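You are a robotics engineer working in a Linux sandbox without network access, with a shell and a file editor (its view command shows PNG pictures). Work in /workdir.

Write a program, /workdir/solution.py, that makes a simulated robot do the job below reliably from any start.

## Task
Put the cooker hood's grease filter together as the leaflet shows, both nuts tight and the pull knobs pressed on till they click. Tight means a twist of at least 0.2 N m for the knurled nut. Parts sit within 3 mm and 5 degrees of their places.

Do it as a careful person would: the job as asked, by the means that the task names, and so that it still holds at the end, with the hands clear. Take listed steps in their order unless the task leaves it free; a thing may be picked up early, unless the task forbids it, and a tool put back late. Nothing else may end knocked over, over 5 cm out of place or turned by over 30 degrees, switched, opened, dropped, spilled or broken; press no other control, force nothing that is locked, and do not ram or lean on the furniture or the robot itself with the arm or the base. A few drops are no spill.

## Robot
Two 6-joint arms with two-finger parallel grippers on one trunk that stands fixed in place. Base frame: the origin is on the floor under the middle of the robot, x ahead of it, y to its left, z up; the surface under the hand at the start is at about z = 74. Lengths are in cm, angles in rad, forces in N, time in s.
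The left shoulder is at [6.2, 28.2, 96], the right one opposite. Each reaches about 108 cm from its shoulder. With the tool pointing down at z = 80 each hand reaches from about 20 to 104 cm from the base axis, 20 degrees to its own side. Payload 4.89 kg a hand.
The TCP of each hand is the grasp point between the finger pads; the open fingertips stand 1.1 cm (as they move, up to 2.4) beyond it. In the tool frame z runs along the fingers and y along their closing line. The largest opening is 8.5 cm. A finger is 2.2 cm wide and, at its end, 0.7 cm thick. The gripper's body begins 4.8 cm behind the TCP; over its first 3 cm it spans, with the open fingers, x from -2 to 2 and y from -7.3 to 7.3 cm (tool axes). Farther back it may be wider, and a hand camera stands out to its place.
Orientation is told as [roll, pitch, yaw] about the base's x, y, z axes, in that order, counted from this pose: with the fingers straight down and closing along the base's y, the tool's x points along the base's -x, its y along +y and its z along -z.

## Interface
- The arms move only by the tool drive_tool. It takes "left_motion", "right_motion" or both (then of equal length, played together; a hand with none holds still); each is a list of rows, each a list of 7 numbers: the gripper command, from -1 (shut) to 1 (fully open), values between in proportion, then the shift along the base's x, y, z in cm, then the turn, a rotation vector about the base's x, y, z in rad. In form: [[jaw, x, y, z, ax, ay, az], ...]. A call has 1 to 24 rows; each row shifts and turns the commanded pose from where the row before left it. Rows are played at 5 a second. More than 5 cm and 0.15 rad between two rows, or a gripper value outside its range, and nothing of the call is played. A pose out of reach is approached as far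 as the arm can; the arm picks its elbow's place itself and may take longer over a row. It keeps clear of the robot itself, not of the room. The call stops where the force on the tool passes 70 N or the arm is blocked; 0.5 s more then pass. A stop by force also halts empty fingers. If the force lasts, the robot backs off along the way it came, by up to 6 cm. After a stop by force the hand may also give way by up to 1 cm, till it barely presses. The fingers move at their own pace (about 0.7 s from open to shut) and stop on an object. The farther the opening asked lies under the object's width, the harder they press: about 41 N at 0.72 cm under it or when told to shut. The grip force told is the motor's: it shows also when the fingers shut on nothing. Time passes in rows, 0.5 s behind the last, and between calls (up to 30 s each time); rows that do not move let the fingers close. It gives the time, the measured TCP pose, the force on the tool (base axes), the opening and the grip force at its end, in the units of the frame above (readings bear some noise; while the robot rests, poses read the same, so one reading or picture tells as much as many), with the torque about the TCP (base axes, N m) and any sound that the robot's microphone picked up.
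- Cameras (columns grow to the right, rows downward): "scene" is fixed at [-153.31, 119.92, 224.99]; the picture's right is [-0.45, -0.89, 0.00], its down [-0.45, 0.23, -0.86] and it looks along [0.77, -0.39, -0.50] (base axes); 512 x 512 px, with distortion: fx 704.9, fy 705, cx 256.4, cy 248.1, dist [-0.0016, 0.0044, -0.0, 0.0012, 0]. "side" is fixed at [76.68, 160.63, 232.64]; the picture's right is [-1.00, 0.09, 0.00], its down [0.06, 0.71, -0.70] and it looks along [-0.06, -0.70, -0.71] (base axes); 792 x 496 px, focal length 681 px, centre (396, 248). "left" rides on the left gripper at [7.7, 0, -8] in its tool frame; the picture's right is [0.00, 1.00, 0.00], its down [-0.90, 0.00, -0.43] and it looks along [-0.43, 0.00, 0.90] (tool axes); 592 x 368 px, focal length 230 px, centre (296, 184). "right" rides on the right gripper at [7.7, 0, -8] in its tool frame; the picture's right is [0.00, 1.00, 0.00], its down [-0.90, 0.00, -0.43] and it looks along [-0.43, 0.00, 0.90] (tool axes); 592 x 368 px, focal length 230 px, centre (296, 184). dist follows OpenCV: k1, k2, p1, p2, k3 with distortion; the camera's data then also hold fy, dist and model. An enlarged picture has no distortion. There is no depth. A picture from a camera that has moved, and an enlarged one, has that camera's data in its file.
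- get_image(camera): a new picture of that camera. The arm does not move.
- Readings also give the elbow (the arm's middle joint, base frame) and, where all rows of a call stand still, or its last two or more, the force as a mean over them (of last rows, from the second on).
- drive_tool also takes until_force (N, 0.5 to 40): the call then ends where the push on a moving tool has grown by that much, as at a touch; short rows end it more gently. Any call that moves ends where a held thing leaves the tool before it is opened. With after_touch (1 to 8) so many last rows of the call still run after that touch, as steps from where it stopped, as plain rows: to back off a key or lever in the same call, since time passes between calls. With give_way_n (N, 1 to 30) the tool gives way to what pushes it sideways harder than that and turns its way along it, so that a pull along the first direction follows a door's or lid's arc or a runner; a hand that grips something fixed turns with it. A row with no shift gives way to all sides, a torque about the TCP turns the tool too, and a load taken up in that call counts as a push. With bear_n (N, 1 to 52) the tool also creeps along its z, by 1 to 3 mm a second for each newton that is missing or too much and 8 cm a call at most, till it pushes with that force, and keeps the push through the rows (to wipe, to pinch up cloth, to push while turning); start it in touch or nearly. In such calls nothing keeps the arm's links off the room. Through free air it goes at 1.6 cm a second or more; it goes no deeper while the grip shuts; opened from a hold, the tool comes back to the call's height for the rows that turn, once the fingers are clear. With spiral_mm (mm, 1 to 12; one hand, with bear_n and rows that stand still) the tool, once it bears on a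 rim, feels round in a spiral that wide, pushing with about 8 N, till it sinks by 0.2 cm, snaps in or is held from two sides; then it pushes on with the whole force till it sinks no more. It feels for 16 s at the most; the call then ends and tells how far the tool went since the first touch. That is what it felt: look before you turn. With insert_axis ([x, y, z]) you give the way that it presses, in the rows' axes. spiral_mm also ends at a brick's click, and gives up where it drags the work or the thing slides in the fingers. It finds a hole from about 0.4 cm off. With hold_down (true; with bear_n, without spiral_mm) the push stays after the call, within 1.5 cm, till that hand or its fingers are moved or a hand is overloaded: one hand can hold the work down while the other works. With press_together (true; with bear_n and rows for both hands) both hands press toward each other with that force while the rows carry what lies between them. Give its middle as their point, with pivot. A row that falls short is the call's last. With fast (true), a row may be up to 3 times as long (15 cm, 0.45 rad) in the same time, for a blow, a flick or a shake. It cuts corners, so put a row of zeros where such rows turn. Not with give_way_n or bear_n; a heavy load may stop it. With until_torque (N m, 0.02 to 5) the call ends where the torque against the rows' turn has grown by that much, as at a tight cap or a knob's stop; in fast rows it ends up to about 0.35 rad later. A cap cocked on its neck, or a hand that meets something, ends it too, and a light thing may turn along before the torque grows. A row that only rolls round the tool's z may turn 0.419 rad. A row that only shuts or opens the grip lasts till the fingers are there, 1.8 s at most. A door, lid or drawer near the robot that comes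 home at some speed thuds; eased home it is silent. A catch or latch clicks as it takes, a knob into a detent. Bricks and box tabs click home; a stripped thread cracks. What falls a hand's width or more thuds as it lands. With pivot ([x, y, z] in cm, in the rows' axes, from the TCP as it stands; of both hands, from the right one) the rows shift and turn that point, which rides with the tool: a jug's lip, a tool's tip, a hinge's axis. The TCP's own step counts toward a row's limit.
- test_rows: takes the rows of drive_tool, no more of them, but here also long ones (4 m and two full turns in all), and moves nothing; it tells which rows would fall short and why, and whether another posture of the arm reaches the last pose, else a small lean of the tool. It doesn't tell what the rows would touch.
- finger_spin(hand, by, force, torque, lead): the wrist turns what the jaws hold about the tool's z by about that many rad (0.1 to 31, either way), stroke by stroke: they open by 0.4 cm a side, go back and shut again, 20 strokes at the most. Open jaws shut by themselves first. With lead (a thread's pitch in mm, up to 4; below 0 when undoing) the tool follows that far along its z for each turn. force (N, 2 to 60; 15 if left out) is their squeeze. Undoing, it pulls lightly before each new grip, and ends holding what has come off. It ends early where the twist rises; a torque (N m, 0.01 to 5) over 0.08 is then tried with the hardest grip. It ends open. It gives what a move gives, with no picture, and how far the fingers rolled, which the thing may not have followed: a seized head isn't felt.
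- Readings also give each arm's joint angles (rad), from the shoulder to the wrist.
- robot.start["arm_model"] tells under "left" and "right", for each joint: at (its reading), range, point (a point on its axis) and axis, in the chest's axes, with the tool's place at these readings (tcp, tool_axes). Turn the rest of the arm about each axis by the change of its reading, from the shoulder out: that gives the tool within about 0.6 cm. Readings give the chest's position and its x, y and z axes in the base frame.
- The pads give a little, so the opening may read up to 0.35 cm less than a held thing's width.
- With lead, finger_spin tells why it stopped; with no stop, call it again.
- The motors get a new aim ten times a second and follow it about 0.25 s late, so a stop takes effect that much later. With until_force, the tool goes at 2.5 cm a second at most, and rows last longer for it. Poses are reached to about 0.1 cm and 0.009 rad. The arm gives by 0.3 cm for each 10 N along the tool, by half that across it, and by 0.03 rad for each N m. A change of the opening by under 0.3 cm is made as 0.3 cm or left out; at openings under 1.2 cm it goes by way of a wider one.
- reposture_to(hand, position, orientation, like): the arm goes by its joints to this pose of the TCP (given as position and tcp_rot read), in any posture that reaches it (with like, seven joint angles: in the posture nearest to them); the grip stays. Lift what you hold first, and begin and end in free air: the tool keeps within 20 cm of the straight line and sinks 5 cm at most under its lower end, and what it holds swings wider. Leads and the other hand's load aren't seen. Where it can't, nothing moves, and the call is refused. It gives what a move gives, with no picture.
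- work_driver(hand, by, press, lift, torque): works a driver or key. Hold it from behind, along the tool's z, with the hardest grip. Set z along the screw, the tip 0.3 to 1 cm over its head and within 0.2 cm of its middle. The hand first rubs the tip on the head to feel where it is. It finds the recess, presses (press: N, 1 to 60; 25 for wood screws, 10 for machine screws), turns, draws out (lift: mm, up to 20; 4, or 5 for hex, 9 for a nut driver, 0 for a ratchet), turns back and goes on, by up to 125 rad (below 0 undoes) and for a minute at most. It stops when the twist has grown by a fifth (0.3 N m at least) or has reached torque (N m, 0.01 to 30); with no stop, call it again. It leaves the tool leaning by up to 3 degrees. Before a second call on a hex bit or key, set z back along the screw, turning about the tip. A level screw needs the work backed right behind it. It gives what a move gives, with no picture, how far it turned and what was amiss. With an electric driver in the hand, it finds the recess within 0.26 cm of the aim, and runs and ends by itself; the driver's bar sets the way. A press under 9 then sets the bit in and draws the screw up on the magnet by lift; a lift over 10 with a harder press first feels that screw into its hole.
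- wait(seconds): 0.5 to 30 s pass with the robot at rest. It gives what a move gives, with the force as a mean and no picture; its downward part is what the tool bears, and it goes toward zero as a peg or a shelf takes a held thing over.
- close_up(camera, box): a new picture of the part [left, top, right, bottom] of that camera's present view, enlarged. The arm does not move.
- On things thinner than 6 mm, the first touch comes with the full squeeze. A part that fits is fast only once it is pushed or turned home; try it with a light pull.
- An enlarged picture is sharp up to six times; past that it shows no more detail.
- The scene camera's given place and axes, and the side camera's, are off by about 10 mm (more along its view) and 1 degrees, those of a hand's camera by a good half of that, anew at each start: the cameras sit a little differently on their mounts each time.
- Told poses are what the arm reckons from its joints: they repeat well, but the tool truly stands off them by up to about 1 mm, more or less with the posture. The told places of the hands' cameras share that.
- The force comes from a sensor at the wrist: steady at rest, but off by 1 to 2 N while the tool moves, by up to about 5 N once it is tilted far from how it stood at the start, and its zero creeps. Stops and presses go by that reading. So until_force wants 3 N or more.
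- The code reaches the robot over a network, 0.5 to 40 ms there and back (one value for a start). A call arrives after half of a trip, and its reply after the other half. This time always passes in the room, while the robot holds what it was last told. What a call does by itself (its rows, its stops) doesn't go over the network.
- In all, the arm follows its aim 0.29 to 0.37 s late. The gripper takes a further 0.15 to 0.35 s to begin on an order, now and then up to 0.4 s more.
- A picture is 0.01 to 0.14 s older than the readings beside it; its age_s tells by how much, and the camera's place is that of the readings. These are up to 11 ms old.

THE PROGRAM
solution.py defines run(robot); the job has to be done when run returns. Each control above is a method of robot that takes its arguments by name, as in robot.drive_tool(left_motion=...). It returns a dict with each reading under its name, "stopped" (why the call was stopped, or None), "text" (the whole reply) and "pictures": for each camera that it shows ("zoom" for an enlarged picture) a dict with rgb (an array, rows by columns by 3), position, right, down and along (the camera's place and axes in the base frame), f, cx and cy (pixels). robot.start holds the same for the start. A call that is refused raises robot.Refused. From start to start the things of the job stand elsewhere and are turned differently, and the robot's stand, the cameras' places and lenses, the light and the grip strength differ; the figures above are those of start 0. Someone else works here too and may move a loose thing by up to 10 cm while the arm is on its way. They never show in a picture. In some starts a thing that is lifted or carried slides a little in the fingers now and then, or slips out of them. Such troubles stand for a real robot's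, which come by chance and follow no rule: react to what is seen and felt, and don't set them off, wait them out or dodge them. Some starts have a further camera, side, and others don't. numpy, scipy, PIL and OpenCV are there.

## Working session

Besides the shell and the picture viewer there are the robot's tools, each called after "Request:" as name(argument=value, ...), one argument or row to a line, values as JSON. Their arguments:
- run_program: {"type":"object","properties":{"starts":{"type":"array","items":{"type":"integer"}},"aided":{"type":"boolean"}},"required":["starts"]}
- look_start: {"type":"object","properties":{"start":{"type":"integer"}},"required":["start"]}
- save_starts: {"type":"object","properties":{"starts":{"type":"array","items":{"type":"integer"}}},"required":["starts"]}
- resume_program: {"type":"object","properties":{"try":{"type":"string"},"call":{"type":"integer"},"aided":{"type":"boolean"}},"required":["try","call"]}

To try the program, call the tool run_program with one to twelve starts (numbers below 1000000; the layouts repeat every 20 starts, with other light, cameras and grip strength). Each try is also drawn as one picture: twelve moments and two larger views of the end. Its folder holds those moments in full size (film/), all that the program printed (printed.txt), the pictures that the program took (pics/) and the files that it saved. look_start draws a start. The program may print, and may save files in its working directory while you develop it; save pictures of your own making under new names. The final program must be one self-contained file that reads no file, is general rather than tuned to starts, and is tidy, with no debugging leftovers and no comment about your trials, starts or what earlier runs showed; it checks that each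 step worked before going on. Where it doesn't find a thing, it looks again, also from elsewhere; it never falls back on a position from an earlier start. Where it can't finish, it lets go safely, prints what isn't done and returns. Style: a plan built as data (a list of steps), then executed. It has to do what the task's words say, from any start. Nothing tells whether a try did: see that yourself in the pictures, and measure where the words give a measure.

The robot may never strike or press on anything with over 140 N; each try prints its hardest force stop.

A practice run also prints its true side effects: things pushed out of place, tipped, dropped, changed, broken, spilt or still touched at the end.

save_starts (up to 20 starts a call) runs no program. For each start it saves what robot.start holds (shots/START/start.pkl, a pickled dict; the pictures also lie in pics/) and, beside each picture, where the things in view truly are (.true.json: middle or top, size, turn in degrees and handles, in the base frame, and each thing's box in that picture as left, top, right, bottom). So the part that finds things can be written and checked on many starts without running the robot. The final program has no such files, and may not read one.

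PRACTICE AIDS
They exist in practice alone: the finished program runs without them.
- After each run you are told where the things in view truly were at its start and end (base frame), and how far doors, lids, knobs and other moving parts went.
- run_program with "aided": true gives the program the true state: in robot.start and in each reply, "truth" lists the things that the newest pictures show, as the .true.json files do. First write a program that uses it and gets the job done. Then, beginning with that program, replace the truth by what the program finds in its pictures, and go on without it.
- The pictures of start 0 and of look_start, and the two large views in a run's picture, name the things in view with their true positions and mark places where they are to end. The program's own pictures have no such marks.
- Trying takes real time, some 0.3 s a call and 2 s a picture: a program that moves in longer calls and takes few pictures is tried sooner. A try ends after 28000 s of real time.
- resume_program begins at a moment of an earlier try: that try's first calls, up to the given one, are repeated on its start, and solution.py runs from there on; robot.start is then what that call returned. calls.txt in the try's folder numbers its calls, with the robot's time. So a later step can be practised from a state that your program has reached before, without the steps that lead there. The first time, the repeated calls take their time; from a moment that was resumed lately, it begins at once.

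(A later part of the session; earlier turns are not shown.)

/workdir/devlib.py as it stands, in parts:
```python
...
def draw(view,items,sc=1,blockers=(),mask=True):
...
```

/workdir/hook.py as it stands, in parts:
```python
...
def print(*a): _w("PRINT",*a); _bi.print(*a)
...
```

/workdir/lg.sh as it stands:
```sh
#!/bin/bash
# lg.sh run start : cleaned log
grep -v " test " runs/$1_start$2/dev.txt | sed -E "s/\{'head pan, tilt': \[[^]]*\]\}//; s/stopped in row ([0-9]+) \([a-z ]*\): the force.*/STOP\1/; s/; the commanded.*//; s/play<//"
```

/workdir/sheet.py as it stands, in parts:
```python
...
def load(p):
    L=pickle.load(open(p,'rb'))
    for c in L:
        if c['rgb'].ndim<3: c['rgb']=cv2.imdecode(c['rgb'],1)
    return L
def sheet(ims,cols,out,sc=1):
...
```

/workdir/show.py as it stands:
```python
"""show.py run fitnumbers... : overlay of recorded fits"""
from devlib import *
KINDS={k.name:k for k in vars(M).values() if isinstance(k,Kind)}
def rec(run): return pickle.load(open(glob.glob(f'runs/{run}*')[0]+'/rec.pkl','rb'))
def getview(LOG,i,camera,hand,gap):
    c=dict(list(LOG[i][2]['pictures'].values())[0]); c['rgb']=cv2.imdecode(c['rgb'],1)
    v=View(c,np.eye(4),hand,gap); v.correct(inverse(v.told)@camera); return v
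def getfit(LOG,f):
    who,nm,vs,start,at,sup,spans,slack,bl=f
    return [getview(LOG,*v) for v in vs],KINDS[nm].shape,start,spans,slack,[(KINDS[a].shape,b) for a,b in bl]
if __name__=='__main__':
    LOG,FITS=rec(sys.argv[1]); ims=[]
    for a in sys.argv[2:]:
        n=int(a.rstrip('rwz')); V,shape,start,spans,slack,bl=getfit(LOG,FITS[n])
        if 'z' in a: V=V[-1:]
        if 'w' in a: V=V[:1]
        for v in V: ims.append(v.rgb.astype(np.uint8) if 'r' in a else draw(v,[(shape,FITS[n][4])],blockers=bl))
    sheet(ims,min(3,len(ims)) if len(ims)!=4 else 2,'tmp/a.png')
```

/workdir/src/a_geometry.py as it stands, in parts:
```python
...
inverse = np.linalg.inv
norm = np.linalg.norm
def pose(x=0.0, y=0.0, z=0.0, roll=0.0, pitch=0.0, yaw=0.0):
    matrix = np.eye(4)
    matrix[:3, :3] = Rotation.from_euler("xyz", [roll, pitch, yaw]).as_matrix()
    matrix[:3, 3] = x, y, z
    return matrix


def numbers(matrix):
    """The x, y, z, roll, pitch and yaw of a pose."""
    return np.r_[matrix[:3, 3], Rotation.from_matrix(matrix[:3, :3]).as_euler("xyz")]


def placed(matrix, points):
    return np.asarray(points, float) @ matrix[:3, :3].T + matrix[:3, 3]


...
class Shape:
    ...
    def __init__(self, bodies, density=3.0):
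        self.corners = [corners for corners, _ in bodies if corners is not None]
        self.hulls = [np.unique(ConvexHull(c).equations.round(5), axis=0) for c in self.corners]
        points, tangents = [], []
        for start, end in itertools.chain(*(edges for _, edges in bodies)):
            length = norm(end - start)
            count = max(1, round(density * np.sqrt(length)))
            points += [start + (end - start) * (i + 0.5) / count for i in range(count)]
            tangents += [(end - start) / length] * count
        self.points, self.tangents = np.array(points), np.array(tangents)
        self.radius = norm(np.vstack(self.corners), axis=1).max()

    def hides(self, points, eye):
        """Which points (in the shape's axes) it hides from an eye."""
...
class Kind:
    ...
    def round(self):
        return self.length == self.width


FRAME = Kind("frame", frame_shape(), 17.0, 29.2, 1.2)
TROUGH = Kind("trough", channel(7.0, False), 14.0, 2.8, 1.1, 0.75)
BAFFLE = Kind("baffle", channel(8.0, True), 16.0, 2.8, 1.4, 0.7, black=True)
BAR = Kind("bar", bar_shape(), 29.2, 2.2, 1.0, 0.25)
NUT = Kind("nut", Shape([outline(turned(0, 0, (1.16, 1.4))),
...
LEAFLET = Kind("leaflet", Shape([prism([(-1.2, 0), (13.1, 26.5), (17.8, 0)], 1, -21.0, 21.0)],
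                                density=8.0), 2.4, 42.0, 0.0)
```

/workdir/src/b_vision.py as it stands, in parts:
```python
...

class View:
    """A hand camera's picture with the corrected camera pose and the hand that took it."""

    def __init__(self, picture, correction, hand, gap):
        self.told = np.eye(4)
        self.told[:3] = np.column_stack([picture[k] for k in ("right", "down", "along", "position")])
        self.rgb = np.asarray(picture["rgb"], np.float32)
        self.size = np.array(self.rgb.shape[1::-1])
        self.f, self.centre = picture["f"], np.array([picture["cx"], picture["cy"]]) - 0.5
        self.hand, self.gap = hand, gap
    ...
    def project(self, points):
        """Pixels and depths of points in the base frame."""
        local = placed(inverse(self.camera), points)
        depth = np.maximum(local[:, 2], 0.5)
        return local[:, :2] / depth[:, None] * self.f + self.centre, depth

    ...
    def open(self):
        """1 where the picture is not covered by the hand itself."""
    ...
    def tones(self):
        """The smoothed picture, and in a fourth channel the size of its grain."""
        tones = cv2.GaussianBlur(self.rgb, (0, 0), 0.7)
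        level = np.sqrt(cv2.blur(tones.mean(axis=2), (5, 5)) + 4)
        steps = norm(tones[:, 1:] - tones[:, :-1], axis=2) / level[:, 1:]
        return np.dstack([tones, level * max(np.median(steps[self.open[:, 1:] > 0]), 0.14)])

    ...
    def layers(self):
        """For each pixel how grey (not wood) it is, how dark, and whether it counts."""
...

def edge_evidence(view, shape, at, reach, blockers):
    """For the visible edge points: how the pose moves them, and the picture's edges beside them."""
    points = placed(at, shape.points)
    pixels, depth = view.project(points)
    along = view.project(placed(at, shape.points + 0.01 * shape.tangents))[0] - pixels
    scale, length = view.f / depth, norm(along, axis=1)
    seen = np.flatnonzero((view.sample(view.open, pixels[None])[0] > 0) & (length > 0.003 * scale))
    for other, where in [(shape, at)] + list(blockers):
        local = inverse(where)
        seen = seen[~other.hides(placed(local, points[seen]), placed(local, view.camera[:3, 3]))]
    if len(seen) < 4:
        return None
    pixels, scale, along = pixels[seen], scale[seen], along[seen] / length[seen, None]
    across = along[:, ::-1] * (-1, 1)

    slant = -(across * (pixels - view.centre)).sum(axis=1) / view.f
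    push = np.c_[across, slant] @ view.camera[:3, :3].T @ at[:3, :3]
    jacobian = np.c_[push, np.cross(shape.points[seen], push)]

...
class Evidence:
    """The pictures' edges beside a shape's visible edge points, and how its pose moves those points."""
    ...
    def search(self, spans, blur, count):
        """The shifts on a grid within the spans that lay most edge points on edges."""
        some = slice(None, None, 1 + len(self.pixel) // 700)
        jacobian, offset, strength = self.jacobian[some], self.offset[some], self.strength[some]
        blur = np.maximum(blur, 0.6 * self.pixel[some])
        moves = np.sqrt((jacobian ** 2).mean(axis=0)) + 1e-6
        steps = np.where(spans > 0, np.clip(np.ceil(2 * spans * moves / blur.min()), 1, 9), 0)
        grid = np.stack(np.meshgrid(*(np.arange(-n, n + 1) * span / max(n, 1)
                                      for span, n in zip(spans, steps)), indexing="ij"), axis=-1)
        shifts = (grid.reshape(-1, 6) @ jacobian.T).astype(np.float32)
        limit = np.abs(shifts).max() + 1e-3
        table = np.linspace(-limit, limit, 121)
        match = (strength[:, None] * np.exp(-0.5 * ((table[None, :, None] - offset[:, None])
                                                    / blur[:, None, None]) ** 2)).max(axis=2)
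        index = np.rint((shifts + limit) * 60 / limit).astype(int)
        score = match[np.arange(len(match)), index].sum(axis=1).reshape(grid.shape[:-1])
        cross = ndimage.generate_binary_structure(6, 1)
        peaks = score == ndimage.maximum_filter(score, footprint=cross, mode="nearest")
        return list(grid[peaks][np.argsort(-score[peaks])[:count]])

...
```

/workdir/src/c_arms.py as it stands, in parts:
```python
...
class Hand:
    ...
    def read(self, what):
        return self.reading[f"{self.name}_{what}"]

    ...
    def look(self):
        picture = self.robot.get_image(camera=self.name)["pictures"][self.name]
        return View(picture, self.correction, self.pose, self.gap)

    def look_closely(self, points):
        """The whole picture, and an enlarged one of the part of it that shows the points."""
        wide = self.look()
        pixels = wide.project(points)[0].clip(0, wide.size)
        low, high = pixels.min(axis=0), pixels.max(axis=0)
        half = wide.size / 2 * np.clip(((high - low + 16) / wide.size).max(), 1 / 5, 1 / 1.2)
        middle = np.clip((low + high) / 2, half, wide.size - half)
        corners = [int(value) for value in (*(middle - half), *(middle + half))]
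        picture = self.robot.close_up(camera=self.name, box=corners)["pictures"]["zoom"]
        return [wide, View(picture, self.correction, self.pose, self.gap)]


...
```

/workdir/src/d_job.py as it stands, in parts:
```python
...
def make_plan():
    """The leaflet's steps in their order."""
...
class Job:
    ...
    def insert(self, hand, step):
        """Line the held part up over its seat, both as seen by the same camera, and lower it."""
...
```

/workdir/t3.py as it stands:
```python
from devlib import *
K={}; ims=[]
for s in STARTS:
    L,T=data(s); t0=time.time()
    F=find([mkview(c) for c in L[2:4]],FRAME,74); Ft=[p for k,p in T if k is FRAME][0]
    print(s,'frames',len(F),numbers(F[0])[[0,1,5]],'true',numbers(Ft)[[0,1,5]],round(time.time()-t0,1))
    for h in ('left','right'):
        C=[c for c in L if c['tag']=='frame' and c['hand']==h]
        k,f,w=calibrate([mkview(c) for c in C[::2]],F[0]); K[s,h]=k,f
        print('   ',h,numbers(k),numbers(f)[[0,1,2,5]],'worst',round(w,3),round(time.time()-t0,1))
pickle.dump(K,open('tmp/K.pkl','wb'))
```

```bash
cd /workdir && ./lg.sh 015 19 | awk '/STEP trough at -2/{c++} c==2||c==3' | grep -v "lookouts\|FIND\|park" | cut -c1-230 | head -70;  ./lg.sh 015 19 | awk '/STEP trough at -2/{c++} c==5' | grep -v "lookouts\|FIND\|park" | cut -c1-230 | grep -B12 -A3 "left the tool"; ls runs/015_start19/pics | head -3; ./lg.sh 015 16 | grep -B6 -A1 "left the tool" | cut -c1-230; grep -h -B1 "left the tool" runs/014_start8/dev.txt | cut -c1-250
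```

```text
STEP trough at -2 call 210
213 t=326 open_to<pick l [43.96, 47.98, 106.01] [0.0, 0.0, 0.002] gap 4.39 F [0.4, 0.2, 0.2] M [-0.05, 0.07, 0.0]   
214 t=331 move<travel l [80.86, 24.4, 83.21] [0.003, 0.0, 0.398] gap 4.39 F [0.0, 0.3, 0.8] M [-0.05, -0.01, 0.01]   
   fit#59 sight trough sup 0.72 d [0.01, -0.024, 0.0, 0.0, 0.0, -0.006] at [80.9, 24.468, 74.019, 0.0, 0.0, 0.393]
216 t=332 move<pick l [80.87, 24.4, 81.22] [0.003, 0.0, 0.398] gap 4.39 F [0.3, 0.1, 0.5] M [-0.02, 0.03, 0.01]   
217 t=335 feel<pick l [80.9, 24.44, 77.23] [0.003, 0.0, 0.398] gap 4.39 F [0.0, -0.1, 0.7] M [0.0, -0.01, 0.04]   
   fit#60 sight trough sup 0.03 d [-0.227, 0.464, 0.0, 0.0, 0.0, 0.003] at [80.513, 24.809, 74.019, 0.0, 0.0, 0.397]
PRINT trough at -2: the trough is not where it was
220 t=336 move<rise l [80.89, 24.39, 86.13] [0.003, 0.0, 0.398] gap 4.39 F [0.4, 0.2, 0.4] M [-0.03, 0.06, 0.01]   
222 t=339 move<rise l [80.87, 24.36, 106.17] [0.003, 0.0, 0.398] gap 4.39 F [0.2, 0.0, 0.4] M [-0.01, 0.02, 0.0]   
STEP trough at -2 call 272
275 t=437 open_to<pick l [44.01, 47.97, 106.02] [-0.002, -0.002, -0.002] gap 4.39 F [0.1, 0.2, 0.3] M [-0.02, -0.01, 0.0]   
276 t=441 move<travel l [75.91, 22.91, 83.17] [0.0, 0.001, 0.4] gap 4.39 F [-0.1, 0.4, 0.7] M [-0.06, 0.0, 0.01]   
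   fit#61 sight trough sup 0.71 d [0.015, 0.022, 0.0, 0.0, 0.0, -0.004] at [75.923, 22.896, 74.019, 0.0, 0.0, 0.398]
278 t=442 move<pick l [75.99, 22.98, 81.2] [0.0, 0.001, 0.4] gap 4.39 F [0.5, 0.3, 1.0] M [-0.04, 0.07, -0.01]   
279 t=445 feel<pick l [75.96, 22.96, 77.23] [0.0, 0.001, 0.4] gap 4.39 F [0.6, 0.0, 1.0] M [-0.02, 0.08, 0.01]   
   fit#62 sight trough sup 0.77 d [-0.034, -0.018, 0.0, 0.0, 0.0, 0.0] at [75.898, 22.867, 74.019, 0.0, 0.0, 0.398]
282 t=446 move<pick l [75.97, 22.96, 77.24] [0.0, 0.001, 0.4] gap 4.39 F [0.7, 0.1, 1.2] M [-0.02, 0.1, 0.01]   
283 t=449 open_to<pick l [75.96, 22.96, 77.25] [0.0, 0.001, 0.4] gap 2.81 F [0.0, 0.4, 2.2] M [-0.11, 0.2, -0.01]   
284 t=452 move<travel l [67.63, -0.62, 83.82] [0.002, -0.003, -0.032] gap 2.81 F [0.7, 0.4, 0.1] M [-0.07, 0.1, 0.01]   
   fit#63 measure_grip trough sup 0.80 d [0.023, -0.008, 0.004, 0.0, -0.005, -0.001] at [67.573, -0.62, 80.593, 0.002, -0.008, -0.033]
   fit#64 locate_frame frame sup 0.58 d [-0.037, -0.036, -0.025, 0.0, 0.0, 0.001] at [71.582, 1.212, 73.995, 0.0, 0.0, -0.031]
287 t=455 move<travel l [71.62, -0.71, 80.06] [0.002, 0.007, -0.031] gap 2.81 F [0.7, 0.4, 0.2] M [-0.06, 0.1, 0.01]   
   fit#65 locate_frame frame sup 0.62 d [-0.024, 0.017, 0.015, 0.0, 0.0, -0.0] at [71.559, 1.23, 74.035, 0.0, 0.0, -0.031]
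290 t=456 move<settle l [71.61, -0.72, 80.07] [0.002, 0.007, -0.031] gap 2.81 F [0.7, 0.3, 0.3] M [-0.06, 0.08, 0.0]   
291 t=458 feel<insert l [71.6, -0.8, 79.28] [0.002, 0.007, -0.031] gap 2.81 F [0.4, -0.3, 1.3] M [-0.01, 0.06, 0.02] STOP9
292 t=459 move<insert l [71.54, -0.73, 80.88] [-0.004, 0.002, -0.031] gap 2.81 F [0.6, 0.1, -0.1] M [-0.01, 0.09, -0.01]   
293 t=461 move<travel l [67.55, -0.65, 83.76] [-0.004, 0.002, -0.031] gap 2.81 F [0.8, -0.1, 0.2] M [0.0, 0.09, 0.03]   
   fit#66 measure_grip trough sup 0.79 d [-0.014, 0.038, 0.0, -0.0, 0.0, -0.002] at [67.463, -0.63, 80.534, -0.004, -0.003, -0.034]
   fit#67 locate_frame frame sup 0.57 d [0.0, 0.012, -0.015, 0.0, 0.0, -0.0] at [71.56, 1.242, 74.004, 0.0, 0.0, -0.031]
296 t=464 move<travel l [71.61, -0.76, 79.98] [-0.004, 0.002, -0.022] gap 2.81 F [0.4, 0.3, 0.4] M [-0.05, 0.04, 0.0]   
   fit#68 locate_frame frame sup 0.62 d [0.003, -0.001, 0.01, 0.0, 0.0, 0.0] at [71.562, 1.24, 74.029, 0.0, 0.0, -0.031]
299 t=465 move<settle l [71.61, -0.76, 80.0] [-0.004, 0.002, -0.022] gap 2.81 F [0.2, 0.2, 0.3] M [-0.04, 0.03, 0.01]   
300 t=468 feel<insert l [71.62, -0.82, 79.3] [-0.004, 0.002, -0.022] gap 2.81 F [0.4, 0.0, 1.4] M [0.0, 0.12, 0.03] STOP9
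301 t=469 move<insert l [71.58, -0.75, 80.85] [0.004, 0.009, -0.031] gap 2.81 F [0.1, 0.3, -0.1] M [-0.05, 0.02, 0.01]   
302 t=471 move<travel l [67.56, -0.68, 83.83] [0.004, 0.009, -0.031] gap 2.81 F [0.9, 0.3, 0.0] M [-0.03, 0.13, 0.0]   
   fit#69 measure_grip trough sup 0.78 d [0.008, 0.007, -0.043, 0.0, -0.001, 0.001] at [67.459, -0.626, 80.562, 0.004, 0.003, -0.034]
   fit#70 locate_frame frame sup 0.57 d [0.015, 0.005, -0.016, 0.0, 0.0, -0.0] at [71.578, 1.245, 74.004, 0.0, 0.0, -0.031]
305 t=473 move<travel l [71.59, -0.76, 80.0] [0.004, 0.007, -0.031] gap 2.81 F [0.2, -0.2, 0.5] M [0.05, 0.03, 0.02]   
   fit#71 locate_frame frame sup 0.62 d [0.016, -0.001, -0.003, 0.0, 0.0, 0.0] at [71.594, 1.244, 74.017, 0.0, 0.0, -0.031]
308 t=475 move<settle l [71.66, -0.83, 80.09] [0.004, 0.009, -0.031] gap 2.81 F [0.5, -0.3, 0.3] M [0.04, 0.07, 0.01]   
309 t=476 move<settle l [71.72, -0.77, 80.1] [0.004, 0.009, -0.031] gap 2.81 F [0.4, -0.1, 0.2] M [0.01, 0.06, 0.0]   
310 t=478 feel<insert l [71.77, -0.78, 79.53] [0.004, 0.007, -0.031] gap 2.81 F [0.3, 0.1, 0.7] M [-0.03, 0.03, 0.0] STOP7
311 t=479 move<insert l [71.72, -0.71, 80.87] [-0.003, 0.002, -0.031] gap 2.81 F [0.3, 0.2, 0.0] M [-0.03, 0.05, 0.0]   
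312 t=481 move<travel l [67.55, -0.68, 83.78] [-0.003, 0.002, -0.031] gap 2.81 F [0.6, 0.2, -0.1] M [-0.03, 0.07, 0.01]   
   fit#72 measure_grip trough sup 0.79 d [0.026, -0.035, 0.068, -0.0, -0.008, 0.001] at [67.495, -0.686, 80.578, -0.003, -0.012, -0.033]
   fit#73 locate_frame frame sup 0.56 d [-0.025, -0.033, -0.002, 0.0, 0.0, 0.001] at [71.568, 1.212, 74.017, 0.0, 0.0, -0.03]
315 t=483 move<travel l [71.59, -0.8, 80.02] [-0.004, 0.014, -0.031] gap 2.81 F [0.3, 0.1, 0.3] M [-0.02, 0.04, 0.02]   
   fit#74 locate_frame frame sup 0.63 d [-0.005, 0.02, -0.004, 0.0, 0.0, -0.001] at [71.564, 1.232, 74.015, 0.0, 0.0, -0.031]
318 t=485 move<settle l [71.53, -0.72, 80.02] [-0.004, 0.014, -0.031] gap 2.81 F [0.5, 0.1, 0.4] M [0.0, 0.08, 0.01]   
319 t=487 feel<insert l [71.51, -0.75, 79.45] [-0.002, 0.021, -0.033] gap 2.81 F [0.5, 0.1, 0.1] M [-0.02, 0.07, 0.01] STOP7
320 t=488 move<insert l [71.47, -0.77, 80.86] [-0.002, 0.009, -0.025] gap 2.81 F [0.7, 0.1, -0.2] M [-0.02, 0.1, 0.01]   
321 t=490 move<travel l [67.6, -0.65, 83.78] [0.004, 0.011, -0.025] gap 2.81 F [0.6, 0.3, 0.5] M [-0.03, 0.08, 0.01]   
   fit#75 measure_grip trough sup 0.78 d [-0.038, 0.005, -0.007, -0.0, 0.009, 0.002] at [67.479, -0.627, 80.571, 0.004, 0.005, -0.025]
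   fit#76 locate_frame frame sup 0.56 d [0.003, 0.004, -0.01, 0.0, 0.0, 0.0] at [71.567, 1.236, 74.01, 0.0, 0.0, -0.031]
324 t=492 move<travel l [71.63, -0.77, 80.01] [-0.003, 0.003, -0.024] gap 2.81 F [0.2, 0.4, 0.1] M [-0.05, 0.03, 0.0]   
   fit#77 locate_frame frame sup 0.60 d [-0.003, -0.002, 0.0, 0.0, 0.0, -0.0] at [71.563, 1.235, 74.02, 0.0, 0.0, -0.031]
327 t=494 move<settle l [71.78, -0.8, 80.01] [-0.003, 0.003, -0.024] gap 2.81 F [0.4, 0.0, 0.0] M [-0.02, 0.05, 0.01]   
328 t=495 move<settle l [71.78, -0.8, 80.02] [-0.003, 0.003, -0.024] gap 2.81 F [0.4, 0.0, 0.1] M [-0.01, 0.06, 0.0]   
329 t=496 move<settle l [71.68, -0.85, 80.0] [-0.003, 0.003, -0.024] gap 2.81 F [0.6, 0.4, 0.2] M [-0.07, 0.07, 0.02]   
330 t=497 move<settle l [71.7, -0.7, 79.99] [-0.003, 0.003, -0.024] gap 2.81 F [0.5, 0.4, 0.1] M [-0.07, 0.08, 0.02]   
331 t=498 move<settle l [71.77, -0.78, 80.08] [-0.003, 0.003, -0.024] gap 2.81 F [0.3, 0.0, 0.2] M [-0.01, 0.05, 0.01]   
332 t=500 feel<insert l [71.78, -0.8, 79.52] [-0.003, 0.002, -0.024] gap 2.81 F [0.3, -0.2, 1.2] M [-0.01, -0.01, -0.03] STOP7
333 t=501 move<insert l [71.75, -0.9, 80.75] [0.004, 0.009, -0.033] gap 2.81 F [0.6, 0.1, -0.1] M [-0.03, 0.08, -0.01]   
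334 t=503 move<travel l [67.61, -0.7, 83.72] [0.002, 0.009, -0.033] gap 2.81 F [0.8, 0.3, 0.3] M [-0.05, 0.12, 0.01]   
   fit#78 measure_grip trough sup 0.75 d [0.05, 0.008, -0.014, 0.001, -0.007, -0.001] at [67.546, -0.676, 80.497, 0.003, -0.004, -0.034]
   fit#79 locate_frame frame sup 0.57 d [0.023, -0.004, -0.019, 0.0, 0.0, 0.0] at [71.586, 1.23, 74.001, 0.0, 0.0, -0.03]
337 t=505 move<travel l [71.55, -0.83, 80.01] [0.002, 0.009, -0.033] gap 2.81 F [0.5, 0.5, 0.7] M [-0.06, 0.06, 0.01]   
   fit#80 locate_frame frame sup 0.61 d [-0.012, -0.001, 0.01, 0.0, 0.0, -0.0] at [71.574, 1.229, 74.03, 0.0, 0.0, -0.031]
340 t=507 move<settle l [71.49, -0.74, 80.04] [0.002, 0.009, -0.033] gap 2.81 F [0.4, 0.2, 0.3] M [-0.04, 0.06, 0.01]   
   fit#113 locate_frame frame sup 0.54 d [-0.006, -0.033, 0.008, 0.0, 0.0, -0.0] at [71.5, 1.221, 74.071, 0.0, 0.0, -0.031]
579 t=880 move<travel r [71.43, -0.83, 80.37] [-0.002, 0.005, -0.03] gap 2.81 F [-0.4, 0.2, 1.0] M [-0.05, -0.05, 0.02]   
   fit#114 locate_frame frame sup 0.60 d [0.033, -0.023, 0.024, 0.0, 0.0, 0.0] at [71.532, 1.196, 74.088, 0.0, 0.0, -0.031]
582 t=881 move<settle r [71.43, -0.83, 80.37] [-0.002, 0.005, -0.03] gap 2.81 F [-0.3, 0.2, 0.5] M [-0.04, -0.03, 0.02]   
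583 t=885 feel<insert r [71.4, -0.91, 78.78] [0.0, 0.007, -0.028] gap 2.81 F [-0.4, -0.3, 2.0] M [0.08, -0.09, 0.08] STOP14
584 t=886 move<insert r [71.34, -0.82, 81.19] [-0.002, 0.007, -0.037] gap 2.81 F [-0.3, 0.0, 0.9] M [-0.02, -0.04, 0.0]   
585 t=888 move<travel r [67.44, -0.67, 84.19] [-0.007, 0.0, -0.038] gap 2.81 F [0.4, -0.1, 0.6] M [0.0, 0.05, 0.02]   
   fit#115 measure_grip trough sup 0.80 d [0.012, -0.016, -0.043, -0.001, 0.001, -0.0] at [67.46, -0.662, 80.636, -0.006, -0.003, -0.038]
   fit#116 locate_frame frame sup 0.53 d [-0.016, 0.015, -0.037, 0.0, 0.0, 0.0] at [71.516, 1.212, 74.026, 0.0, 0.0, -0.031]
588 t=891 move<travel r [71.44, -0.77, 80.38] [-0.005, 0.0, -0.038] gap 2.81 F [-0.7, 0.0, 1.3] M [-0.03, -0.1, 0.04]   
   fit#117 locate_frame frame sup 0.58 d [0.01, -0.012, 0.01, 0.0, 0.0, -0.0] at [71.526, 1.2, 74.074, 0.0, 0.0, -0.031]
591 t=892 move<settle r [71.6, -0.79, 80.44] [-0.007, 0.0, -0.038] gap 2.81 F [-0.4, -0.5, 1.0] M [0.04, -0.05, 0.02]   
592 t=894 feel<insert r [71.61, -0.76, 79.35] [0.0, 0.005, -0.03] gap 0.0 F [-0.8, 0.2, 0.9] M [-0.06, -0.11, 0.04] stopped in row 8 (right hand): the held thing left the tool
PRINT trough at -2: the trough slipped out of the fingers
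593 t=896 open_to<let_go r [71.62, -0.75, 79.35] [0.0, 0.005, -0.03] gap 1.01 F [-0.8, 0.2, 1.3] M [-0.07, -0.12, 0.04]   
594 t=897 move<rise r [71.58, -0.77, 86.11] [0.0, 0.005, -0.03] gap 1.01 F [-0.4, -0.1, 0.7] M [-0.01, -0.06, 0.02]   
000_left.json
000_left.png
000_right.json
   fit#108 sight baffle sup 0.65 d [-0.021, -0.014, 0.0, 0.0, 0.0, 0.008] at [94.179, -40.922, 74.065, 0.0, 0.0, 0.663]
364 t=518 move<pick r [94.12, -40.91, 81.12] [0.004, 0.0, 0.665] gap 4.45 F [0.3, -0.1, 0.8] M [-0.01, 0.03, 0.01]   
365 t=521 feel<pick r [94.12, -40.93, 77.13] [0.004, 0.0, 0.665] gap 4.45 F [0.0, -0.4, 0.9] M [0.04, 0.0, 0.02]   
   fit#109 sight baffle sup 0.57 d [-0.019, 0.029, 0.0, 0.0, 0.0, -0.003] at [94.145, -40.911, 74.065, 0.0, 0.0, 0.659]
368 t=522 move<pick r [94.11, -40.93, 77.15] [0.004, 0.0, 0.665] gap 4.45 F [-0.2, -0.5, 1.0] M [0.06, -0.03, 0.02]   
369 t=525 open_to<pick r [94.12, -40.93, 77.15] [0.003, 0.0, 0.661] gap 2.79 F [-0.2, -0.3, 1.0] M [0.03, -0.06, 0.01]   
370 t=526 move<travel r [89.66, -40.85, 83.61] [0.003, 0.0, 0.661] gap 0.0 F [0.9, -0.4, 0.4] M [0.04, 0.13, -0.01] stopped in row 4 (right hand): the held thing left the tool
PRINT baffle at +8: the baffle slipped out of the fingers
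159 t=229 play<open_to<pick l [65.18, 26.85, 77.15] [0.0, 0.002, -1.084] gap 2.8 F [-0.2, 0.2, -0.3] M [-0.03, -0.04, 0.03]  {'head pan, tilt': [-0.105, 0.796]} 
160 t=231 play<move<travel l [64.65, 19.06, 83.69] [0.003, 0.007, -0.848] gap 0.0 F [-0.1, 0.4, -0.7] M [-0.06, -0.03, 0.01] stopped in row 6 (left hand): the held thing left the tool; the commanded pose is now the measured one {'head pan, tilt': [-0
PRINT trough at -2: the left hand was stopped in row 6 (left hand): the held thing left the tool; the commanded pose is now the measured one
--
222 t=325 play<open_to<pick l [77.86, 15.73, 77.13] [0.003, 0.0, -0.035] gap 2.8 F [0.2, 0.0, -0.1] M [-0.01, 0.03, 0.02]  {'head pan, tilt': [-0.105, 0.796]} 
223 t=326 play<move<travel l [74.46, 9.5, 83.65] [0.005, 0.0, -0.035] gap 0.0 F [0.3, 0.7, 0.1] M [-0.11, 0.04, 0.03] stopped in row 6 (left hand): the held thing left the tool; the commanded pose is now the measured one {'head pan, tilt': [-0.105, 0
PRINT trough at -6: the left hand was stopped in row 6 (left hand): the held thing left the tool; the commanded pose is now the measured one
```

```bash
cd /workdir
for d in runs/013_start0 runs/014_start* runs/015_start1[14679]; do grep -h "measure_grip" $d/dev.txt | grep "fit#" | python3 -c "
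import sys,re,ast
for l in sys.stdin:
    d=ast.literal_eval(re.search(r' d (\[.*?\])',l).group(1)); s=float(re.search(r'sup (\S+)',l).group(1))
    if max(map(abs,d[:3]))>0.2 or abs(d[4])>0.03 or s<0.4: print('$d',l.strip()[:110])
"; done; python3 - <<'E'
import re,glob
for f in sorted(glob.glob('/workdir/runs/01[345]_start*/dev.txt')):
    t=open(f).read()
    if t.count('STEP')<4: continue
    print(f[14:26],'steps',t.count('STEP'),'descents',len(re.findall('feel<insert',t)),'spirals',len(re.findall(r'play<insert',t)),'PRINT',t.count('PRINT'))
E
```

```text
runs/014_start5 fit#118 measure_grip bar sup 0.22 d [-0.024, 0.023, 0.007, -0.001, -0.004, 0.001] at [68.703, 8.81, 80.486, 0.
runs/014_start5 fit#121 measure_grip bar sup 0.23 d [0.063, 0.007, -0.054, 0.003, -0.009, 0.001] at [69.351, 16.825, 80.404, 0
runs/014_start5 fit#124 measure_grip bar sup 0.25 d [0.035, 0.027, -0.013, 0.001, -0.011, -0.002] at [68.916, 8.931, 80.456, 0
runs/014_start5 fit#127 measure_grip bar sup 0.25 d [0.021, 0.03, -0.022, -0.001, -0.007, 0.002] at [68.852, 8.796, 80.427, 0.
runs/014_start8 fit#119 measure_grip bar sup 0.38 d [0.001, 0.059, -0.022, 0.0, -0.007, 0.003] at [66.873, -9.351, 80.54, -0.0
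runs/015_start19 fit#98 measure_grip trough sup 0.77 d [0.048, 0.008, 0.009, 0.0, -0.034, 0.001] at [67.469, -0.652, 80.613, -0
runs/015_start19 fit#112 measure_grip trough sup 0.66 d [0.033, -0.011, -0.292, -0.001, -0.002, 0.004] at [67.456, -0.741, 80.3
runs/015_start19 fit#123 measure_grip trough sup 0.74 d [0.046, 0.002, 0.015, -0.004, -0.039, 0.003] at [67.481, -0.53, 80.531,
015_start11/ steps 16 descents 17 spirals 3 PRINT 1
015_start14/ steps 16 descents 18 spirals 1 PRINT 1
015_start16/ steps 18 descents 16 spirals 3 PRINT 3
015_start17/ steps 16 descents 16 spirals 2 PRINT 1
015_start19/ steps 9 descents 26 spirals 0 PRINT 7
```

```bash
cd /workdir && python3 - <<'E'
from show import *
LOG,FITS=rec('015_start19')
ims=[]
for i in list(range(161,168))+list(range(184,189))+[285,286,200,201]:
    p=LOG[i][2].get('pictures')
    if p and LOG[i][0] in('get_image','close_up'):
        c=list(p.values())[0]; im=cv2.imdecode(c['rgb'],1); cv2.putText(im,str(i),(5,20),0,.7,(255,255,0),2); ims.append(im); print(i,im.shape)
sheet(ims[-6:],2,'tmp/a.png')
E
```

```text
162 (368, 592, 3)
165 (368, 592, 3)
185 (368, 592, 3)
188 (368, 592, 3)
285 (368, 592, 3)
286 (368, 592, 3)
201 (368, 592, 3)
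```

View /workdir/tmp/a.png

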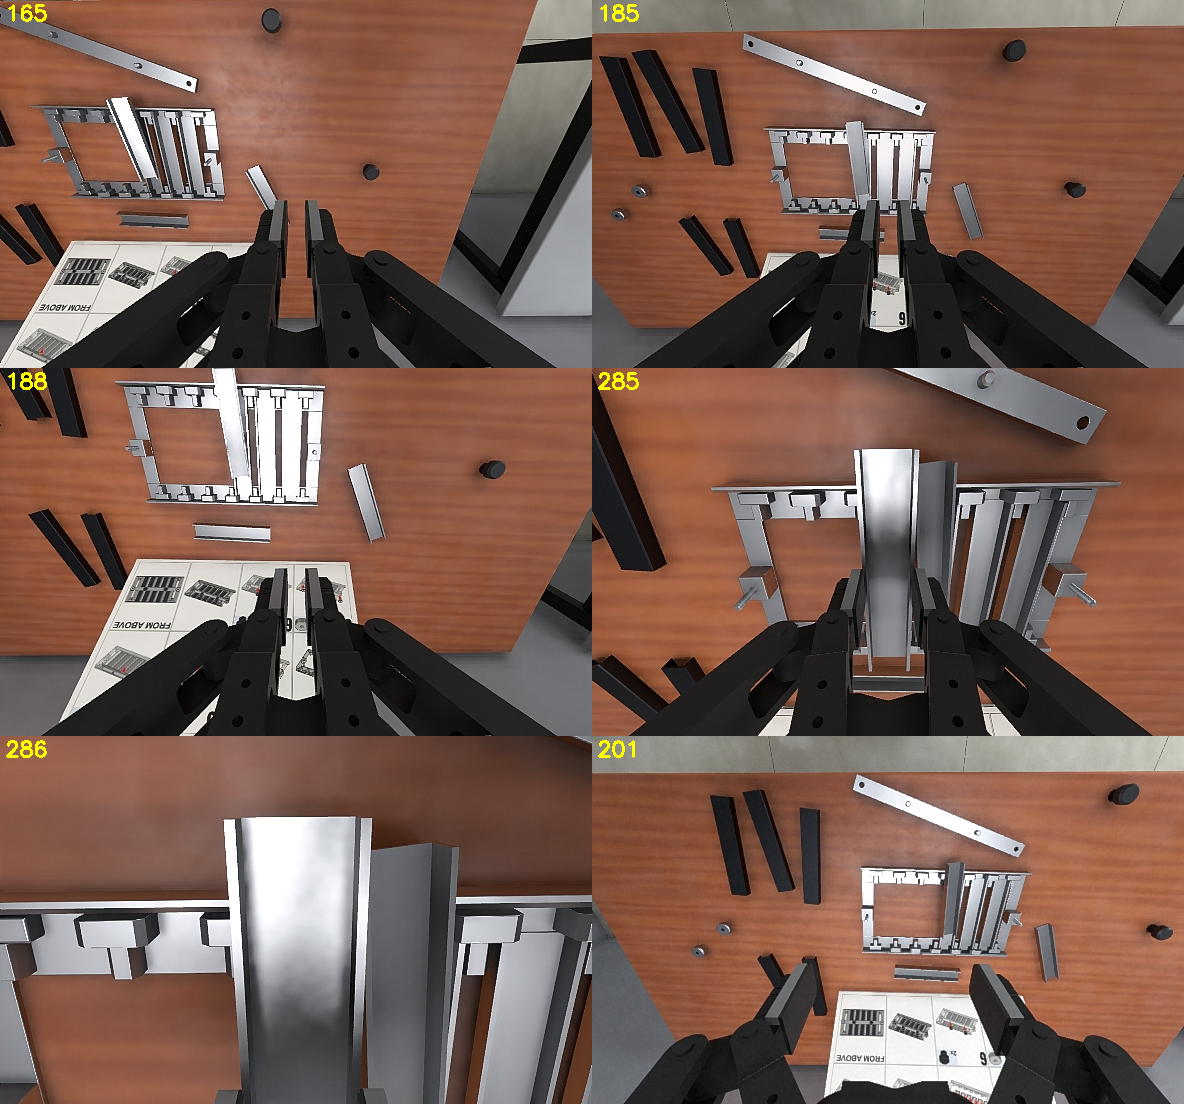

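```bash
cd /workdir && cp -r src tmp/src_v1 && python3 - <<'E'
import re
p='src/b_vision.py'; s=open(p).read()
old=s[s.index("        shifts = (grid.reshape(-1, 6) @ jacobian.T)"):s.index("        cross = ndimage")]
new='''        limit = (np.abs(jacobian) @ spans).max() + 1e-3
        table = np.linspace(-limit, limit, 121)
        match = (strength[:, None] * np.exp(-0.5 * ((table[None, :, None] - offset[:, None])
                                                    / blur[:, None, None]) ** 2)).max(axis=2)
        first = np.arange(len(match)) * 121 + 60.5
        score = np.concatenate([
            match.take((shifts @ jacobian.T * (60 / limit) + first).astype(int)).sum(axis=1)
            for shifts in batches(grid.reshape(-1, 6))]).reshape(grid.shape[:-1])
'''
s=s.replace(old,new)
s=s.replace('''class View:
''','''def batches(array, size=400):
    return [array[first:first + size] for first in range(0, len(array), size)]


class View:
''')
open(p,'w').write(s)
p='src/a_geometry.py'; s=open(p).read()
s=s.replace('''        points, tangents = [], []
''','''        points, pieces = [], []
''').replace('''            length = norm(end - start)
            count = max(1, round(density * np.sqrt(length)))
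''','''            count = max(1, round(density * np.sqrt(norm(end - start))))
''').replace('''            tangents += [(end - start) / length] * count
        self.points, self.tangents = np.array(points), np.array(tangents)
''','''            pieces += [(end - start) / count] * count
        self.points, self.pieces = np.reshape(points, (-1, 3)), np.reshape(pieces, (-1, 3))
        self.tangents = self.pieces / norm(self.pieces, axis=1, keepdims=True)
''')
open(p,'w').write(s)
E
/usr/bin/time -v python3 t3.py 2>&1 | egrep "worst|Maximum res|Elapsed" | cut -c1-150 | tail -8
python3 - <<'E'
import sys; sys.path.insert(0,'/workdir')
from show import *
LOG,FITS=rec('015_start11'); ims=[]
for i,f in enumerate(FITS):
    if f[1]=='nut' and f[0] in('check','measure_grip','sight') and len(f[2])==2:
        V=getfit(LOG,f)[0]; ims.append(V[1].rgb.astype(np.uint8))
sheet(ims[:6],3,'/workdir/tmp/a.png')
E
```

```text
(no output)
```

View /workdir/tmp/a.png

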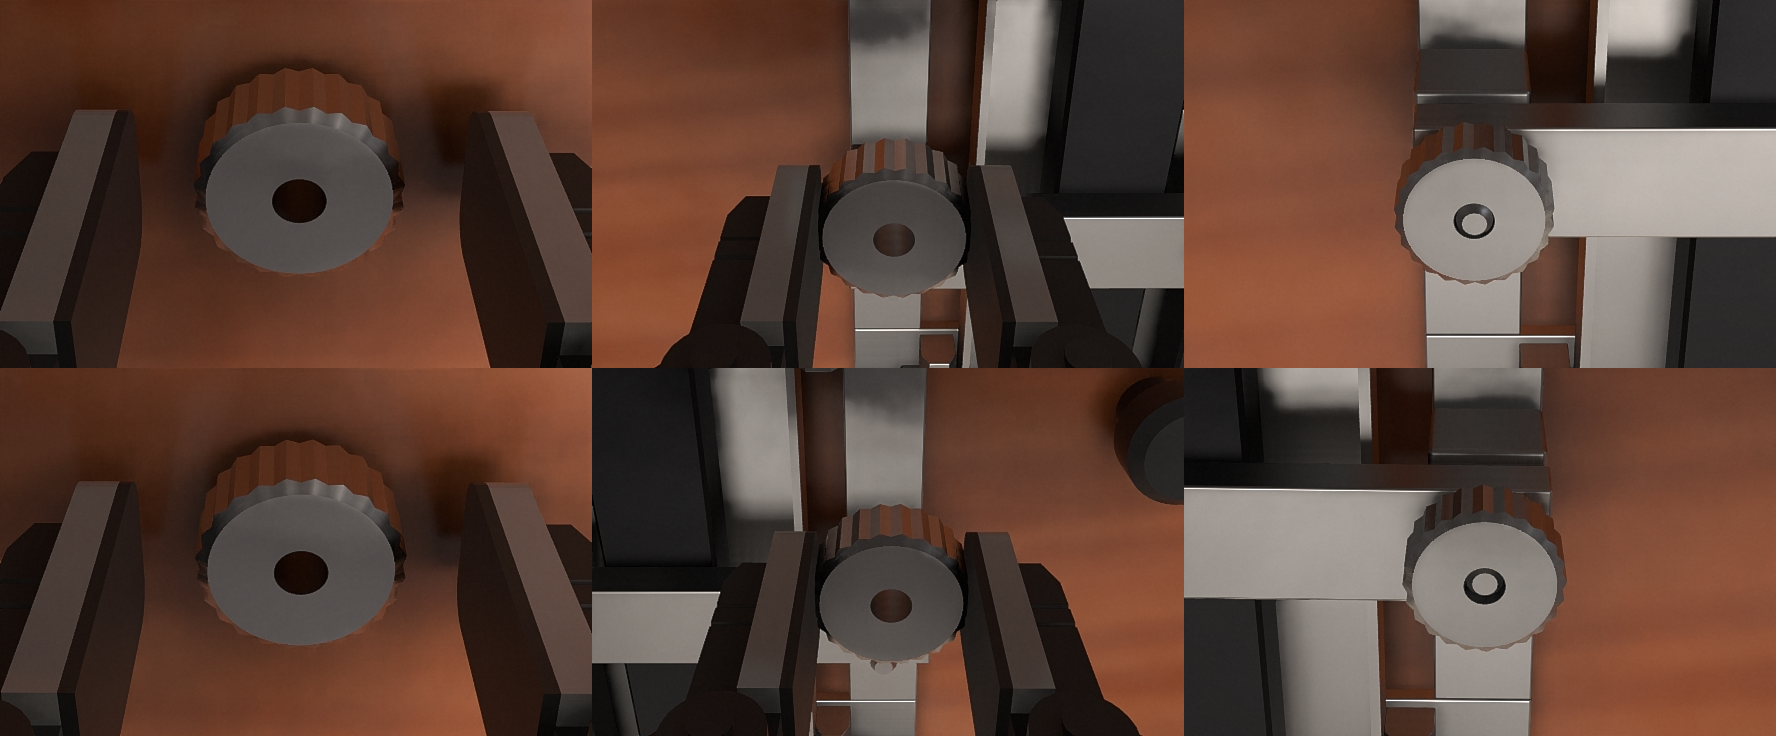

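```bash
cd /workdir && cat >> src/b_vision.py <<'E'


# ------------------------------------------------------------------------- parts that lie anyhow

DIRECTIONS = 12


def direction(vectors):
    """The number of the direction in which pixel vectors run, as a real number."""
    return np.arctan2(vectors[..., 1], vectors[..., 0]) * DIRECTIONS / np.pi


def new_edges(view, known):
    """For each direction and pixel, how far it is to an edge that no known thing accounts for."""
    dx, dy = (cv2.Sobel(view.tones[..., :3], -1, *order) / view.tones[..., 3:] for order in ((1, 0), (0, 1)))
    edges = cv2.Canny(*((10 * d).astype(np.int16) for d in (dx, dy)), 70, 140, L2gradient=True)
    edges *= view.open * (cv2.dilate(view.layers[..., 0], np.ones((5, 5))) > 0.4)
    runs = direction(np.dstack([(dy * dy - dx * dx).sum(axis=2), -2 * (dx * dy).sum(axis=2)])) / 2
    strokes = []
    for shape, at in known:
        if shape is LEAFLET.shape:
            corners = view.project(placed(at, shape.corners[0] * 1.02))[0]
            cv2.fillConvexPoly(edges, cv2.convexHull(corners.round().astype(np.int32)), 0)
        points = placed(at, shape.points)
        seen = unhidden(view, points, known)
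        (start, _), (end, depth) = (view.project(placed(at, shape.points + side * shape.pieces)[seen])
                                    for side in (-0.8, 0.8))
        strokes.append(np.c_[start, end, direction(end - start), 3 + 0.25 * view.f / depth])
    strokes = np.vstack(strokes)
    maps = []
    for number in range(DIRECTIONS):
        def near(others, within):
            return np.abs((others - number + DIRECTIONS / 2) % DIRECTIONS - DIRECTIONS / 2) < within

        fresh = edges * near(runs, 0.9)
        for x0, y0, x1, y1, _, width in strokes[near(strokes[:, 4], 1.8)].round().astype(int):
            cv2.line(fresh, (x0, y0), (x1, y1), 0, width)
        maps.append(cv2.distanceTransform((fresh == 0).astype(np.uint8), cv2.DIST_L2, 3).clip(0, 254))
    return np.where(view.open > 0, np.round(maps), 255).astype(np.uint8)


class Stray:
    """Scores poses of a part by how well its edges account for the new edges in some views."""

    def __init__(self, views, kind, known):
        self.views, self.kind = views, kind
        self.maps = [new_edges(view, known) for view in views]
        some = slice(None, None, 1 + len(kind.shape.points) // 90)
        self.points = (kind.shape.points[some] - kind.middle).astype(np.float32)
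        self.tangents = kind.shape.tangents[some].astype(np.float32)
        eyes = kind.middle + 7.0 * (np.indices((9, 9, 9)).reshape(3, -1).T - 4)
        self.shown = ~np.array([kind.shape.hides(kind.shape.points[some], eye) for eye in eyes])

    def score(self, places, turns, blur):
        total = np.zeros(len(places))
        for view, distances in zip(self.views, self.maps):
            axes = (turns.as_matrix().transpose(0, 2, 1) @ view.camera[:3, :3]).astype(np.float32)
            middle = placed(inverse(view.camera), places).astype(np.float32)[:, None]
            points, tangents = self.points @ axes + middle, self.tangents @ axes
            eye = -(middle @ axes.transpose(0, 2, 1) / norm(middle, axis=2, keepdims=True))[:, 0]
            depth = np.maximum(points[..., 2], 1.0)
            rays = points[..., :2] / depth[..., None]
            x, y = (np.clip(rays[..., i] * view.f + view.centre[i] + 0.5, 0, view.size[i] - 1).astype(int)
                    for i in (0, 1))
            run = np.rint(direction(tangents[..., :2] - rays * tangents[..., 2:])).astype(int)
            miss = distances[run % DIRECTIONS, y, x]
            match = np.exp(-0.5 * miss.astype(np.float32) ** 2 / (1 + (blur * view.f / depth) ** 2))
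            shown = self.shown[np.rint(4 * eye + 4).astype(int) @ (81, 9, 1)] & (miss < 255)
            total += ((match - 0.2) * shown).sum(axis=1)
        return total / len(self.points)

    def scores(self, places, turns, blur):
        return np.concatenate([self.score(*batch, blur) for batch in zip(batches(places), batches(turns))])

    def climb(self, spots, roll, random):
        """From many guesses at the spots with that face up, go on with the best ones in ever finer steps."""
        count, reach = len(spots), max(self.kind.length / 2, 1.4)
        places = spots + random.uniform((0, 0, 0.7), (0, 0, 4.2), (count, 3))
        turns = Rotation.from_euler("xyz", np.c_[random.normal(roll, 0.2, count), np.zeros(count),
                                                 random.uniform(0, 2 * np.pi, count)])
        order = np.argsort(-self.scores(places, turns, 0.6))
        for blur, count in zip(np.geomspace(0.6, 0.04, 36), np.geomspace(400, 8, 36).astype(int)):
            copies = np.repeat(order[:count], 16)
            steps = random.normal(0, blur, (len(copies), 6)) * (random.random((len(copies), 6)) < 0.5)
            steps *= (np.arange(len(copies)) % 16 > 0)[:, None] * (reach / 1.4, 1, 1, 0.8, 1.4 / reach, 1.4 / reach)
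            places = places[copies] + turns[copies].apply(steps[:, :3])
            turns = turns[copies] * Rotation.from_rotvec(steps[:, 3:])
            scores = self.scores(places, turns, blur)
            order = scores.reshape(count, 16).argmax(axis=1) + 16 * np.arange(count)
            order = order[np.argsort(-scores[order])]
        return [(scores[i], pose(*places[i], *turns[i].as_euler("xyz")) @ pose(*-self.kind.middle))
                for i in order]

    def search(self, spots):
        """Scores and poses of the part with its middle near one of the spots, the best first."""
        random = np.random.default_rng(0)
        found = [one for roll in (0, np.pi / 2, np.pi) for one in self.climb(spots, roll, random)]
        return sorted(found, key=lambda one: -one[0])
E
python3 - <<'E'
p='/workdir/src/b_vision.py'; s=open(p).read()
s=s.replace('''    for other, where in [(shape, at)] + list(blockers):
        local = inverse(where)
        seen = seen[~other.hides(placed(local, points[seen]), placed(local, view.camera[:3, 3]))]
    if len(seen) < 4:''','''    seen = seen[unhidden(view, points[seen], [(shape, at), *blockers])]
    if len(seen) < 4:''')
s=s.replace('''def edge_evidence(''','''def unhidden(view, points, blockers):
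    """The numbers of the points that none of the (shape, pose) hides from the camera."""
    seen = np.arange(len(points))
    for shape, at in blockers:
        local = inverse(at)
        seen = seen[~shape.hides(placed(local, points[seen]), placed(local, view.camera[:3, 3]))]
    return seen


def edge_evidence(''')
open(p,'w').write(s)
p='/workdir/src/a_geometry.py'; s=open(p).read()
s=s.replace('''        return self.length == self.width
''','''        return self.length == self.width

    @property
    def middle(self):
        """The middle of its bulk, without pins or neck."""
        return np.array([0, 0, self.top - 0.7])
''')
open(p,'w').write(s)
E
cat > t8.py <<'E'
from show import *
import resource
LOG,FITS=rec('015_start19'); st=pickle.load(open('runs/015_start19/state_210.pkl','rb'))
plan=make_plan(); known=[(FRAME.shape,st['frame'])]+[(plan[i].kind.shape,st['frame']@plan[i].seat) for i in st['done']]+[(LEAFLET.shape,st['leaflet'])]+[(KINDS[n].shape,a) for n,a in st['loose']]
V=[]
for i in range(160,180):
    if LOG[i][0]=='get_image':
        h=LOG[i][1]['camera']; r=LOG[i][2]; c=dict(r['pictures'][h]); c['rgb']=cv2.imdecode(c['rgb'],1); r=LOG[i-1][2]
        V.append(View(c,st['hands'][h=='right']['correction'],pose(*r[h+'_position'],*r[h+'_tcp_rot']),r[h+'_finger_gap']))
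t=time.time(); S=Stray(V,TROUGH,known); print('maps',time.time()-t)
rng=np.random.default_rng(1); spots=rng.uniform((45,-55,74),(100,55,74),(60000,3))
R=S.search(spots); print(time.time()-t)
for s,a in R[:4]+R[8:10]: print(round(s,3),numbers(a))
ims=[]
for v,m in list(zip(V,S.maps)):
    im=draw(v,[(TROUGH.shape,R[0][1])]); im[m.min(axis=0)==0]=(255,0,255); ims.append(im)
sheet(ims,2,'tmp/a.png'); print(resource.getrusage(0).ru_maxrss/1e3)
E
python3 t8.py; python3 t3.py | tail -5
```

```text
maps 1.3587501049041748
8.699276208877563
0.541 [68.626  2.493 76.082  0.515  0.015 -3.135]
0.528 [68.592  2.494 76.02  -0.514 -0.012  0.009]
0.521 [68.639  2.383 76.073  0.518  0.017 -3.129]
0.52 [68.584  2.447 76.109 -0.538 -0.018 -0.018]
0.494 [68.578  2.485 76.155  0.539  0.004 -3.141]
0.494 [68.684  2.428 75.946  0.503  0.017 -3.123]
293.552
    left [-0.179 -0.165  0.023  0.002 -0.002  0.002] [84.476 -6.74  73.818  0.135] worst 0.048 3.0
    right [ 0.266  0.264  0.065  0.013 -0.008 -0.009] [84.421 -6.584 74.095  0.137] worst 0.05 4.6
18 frames 1 [59.162  5.463  0.031] true [59.1    5.4    0.035] 1.7
    left [-0.04   0.135 -0.083 -0.003 -0.002  0.01 ] [59.049  5.409 73.857  0.031] worst 0.053 3.3
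    right [ 0.238 -0.219 -0.017 -0.004 -0.007 -0.003] [59.063  5.386 73.978  0.03 ] worst 0.033 4.8
```

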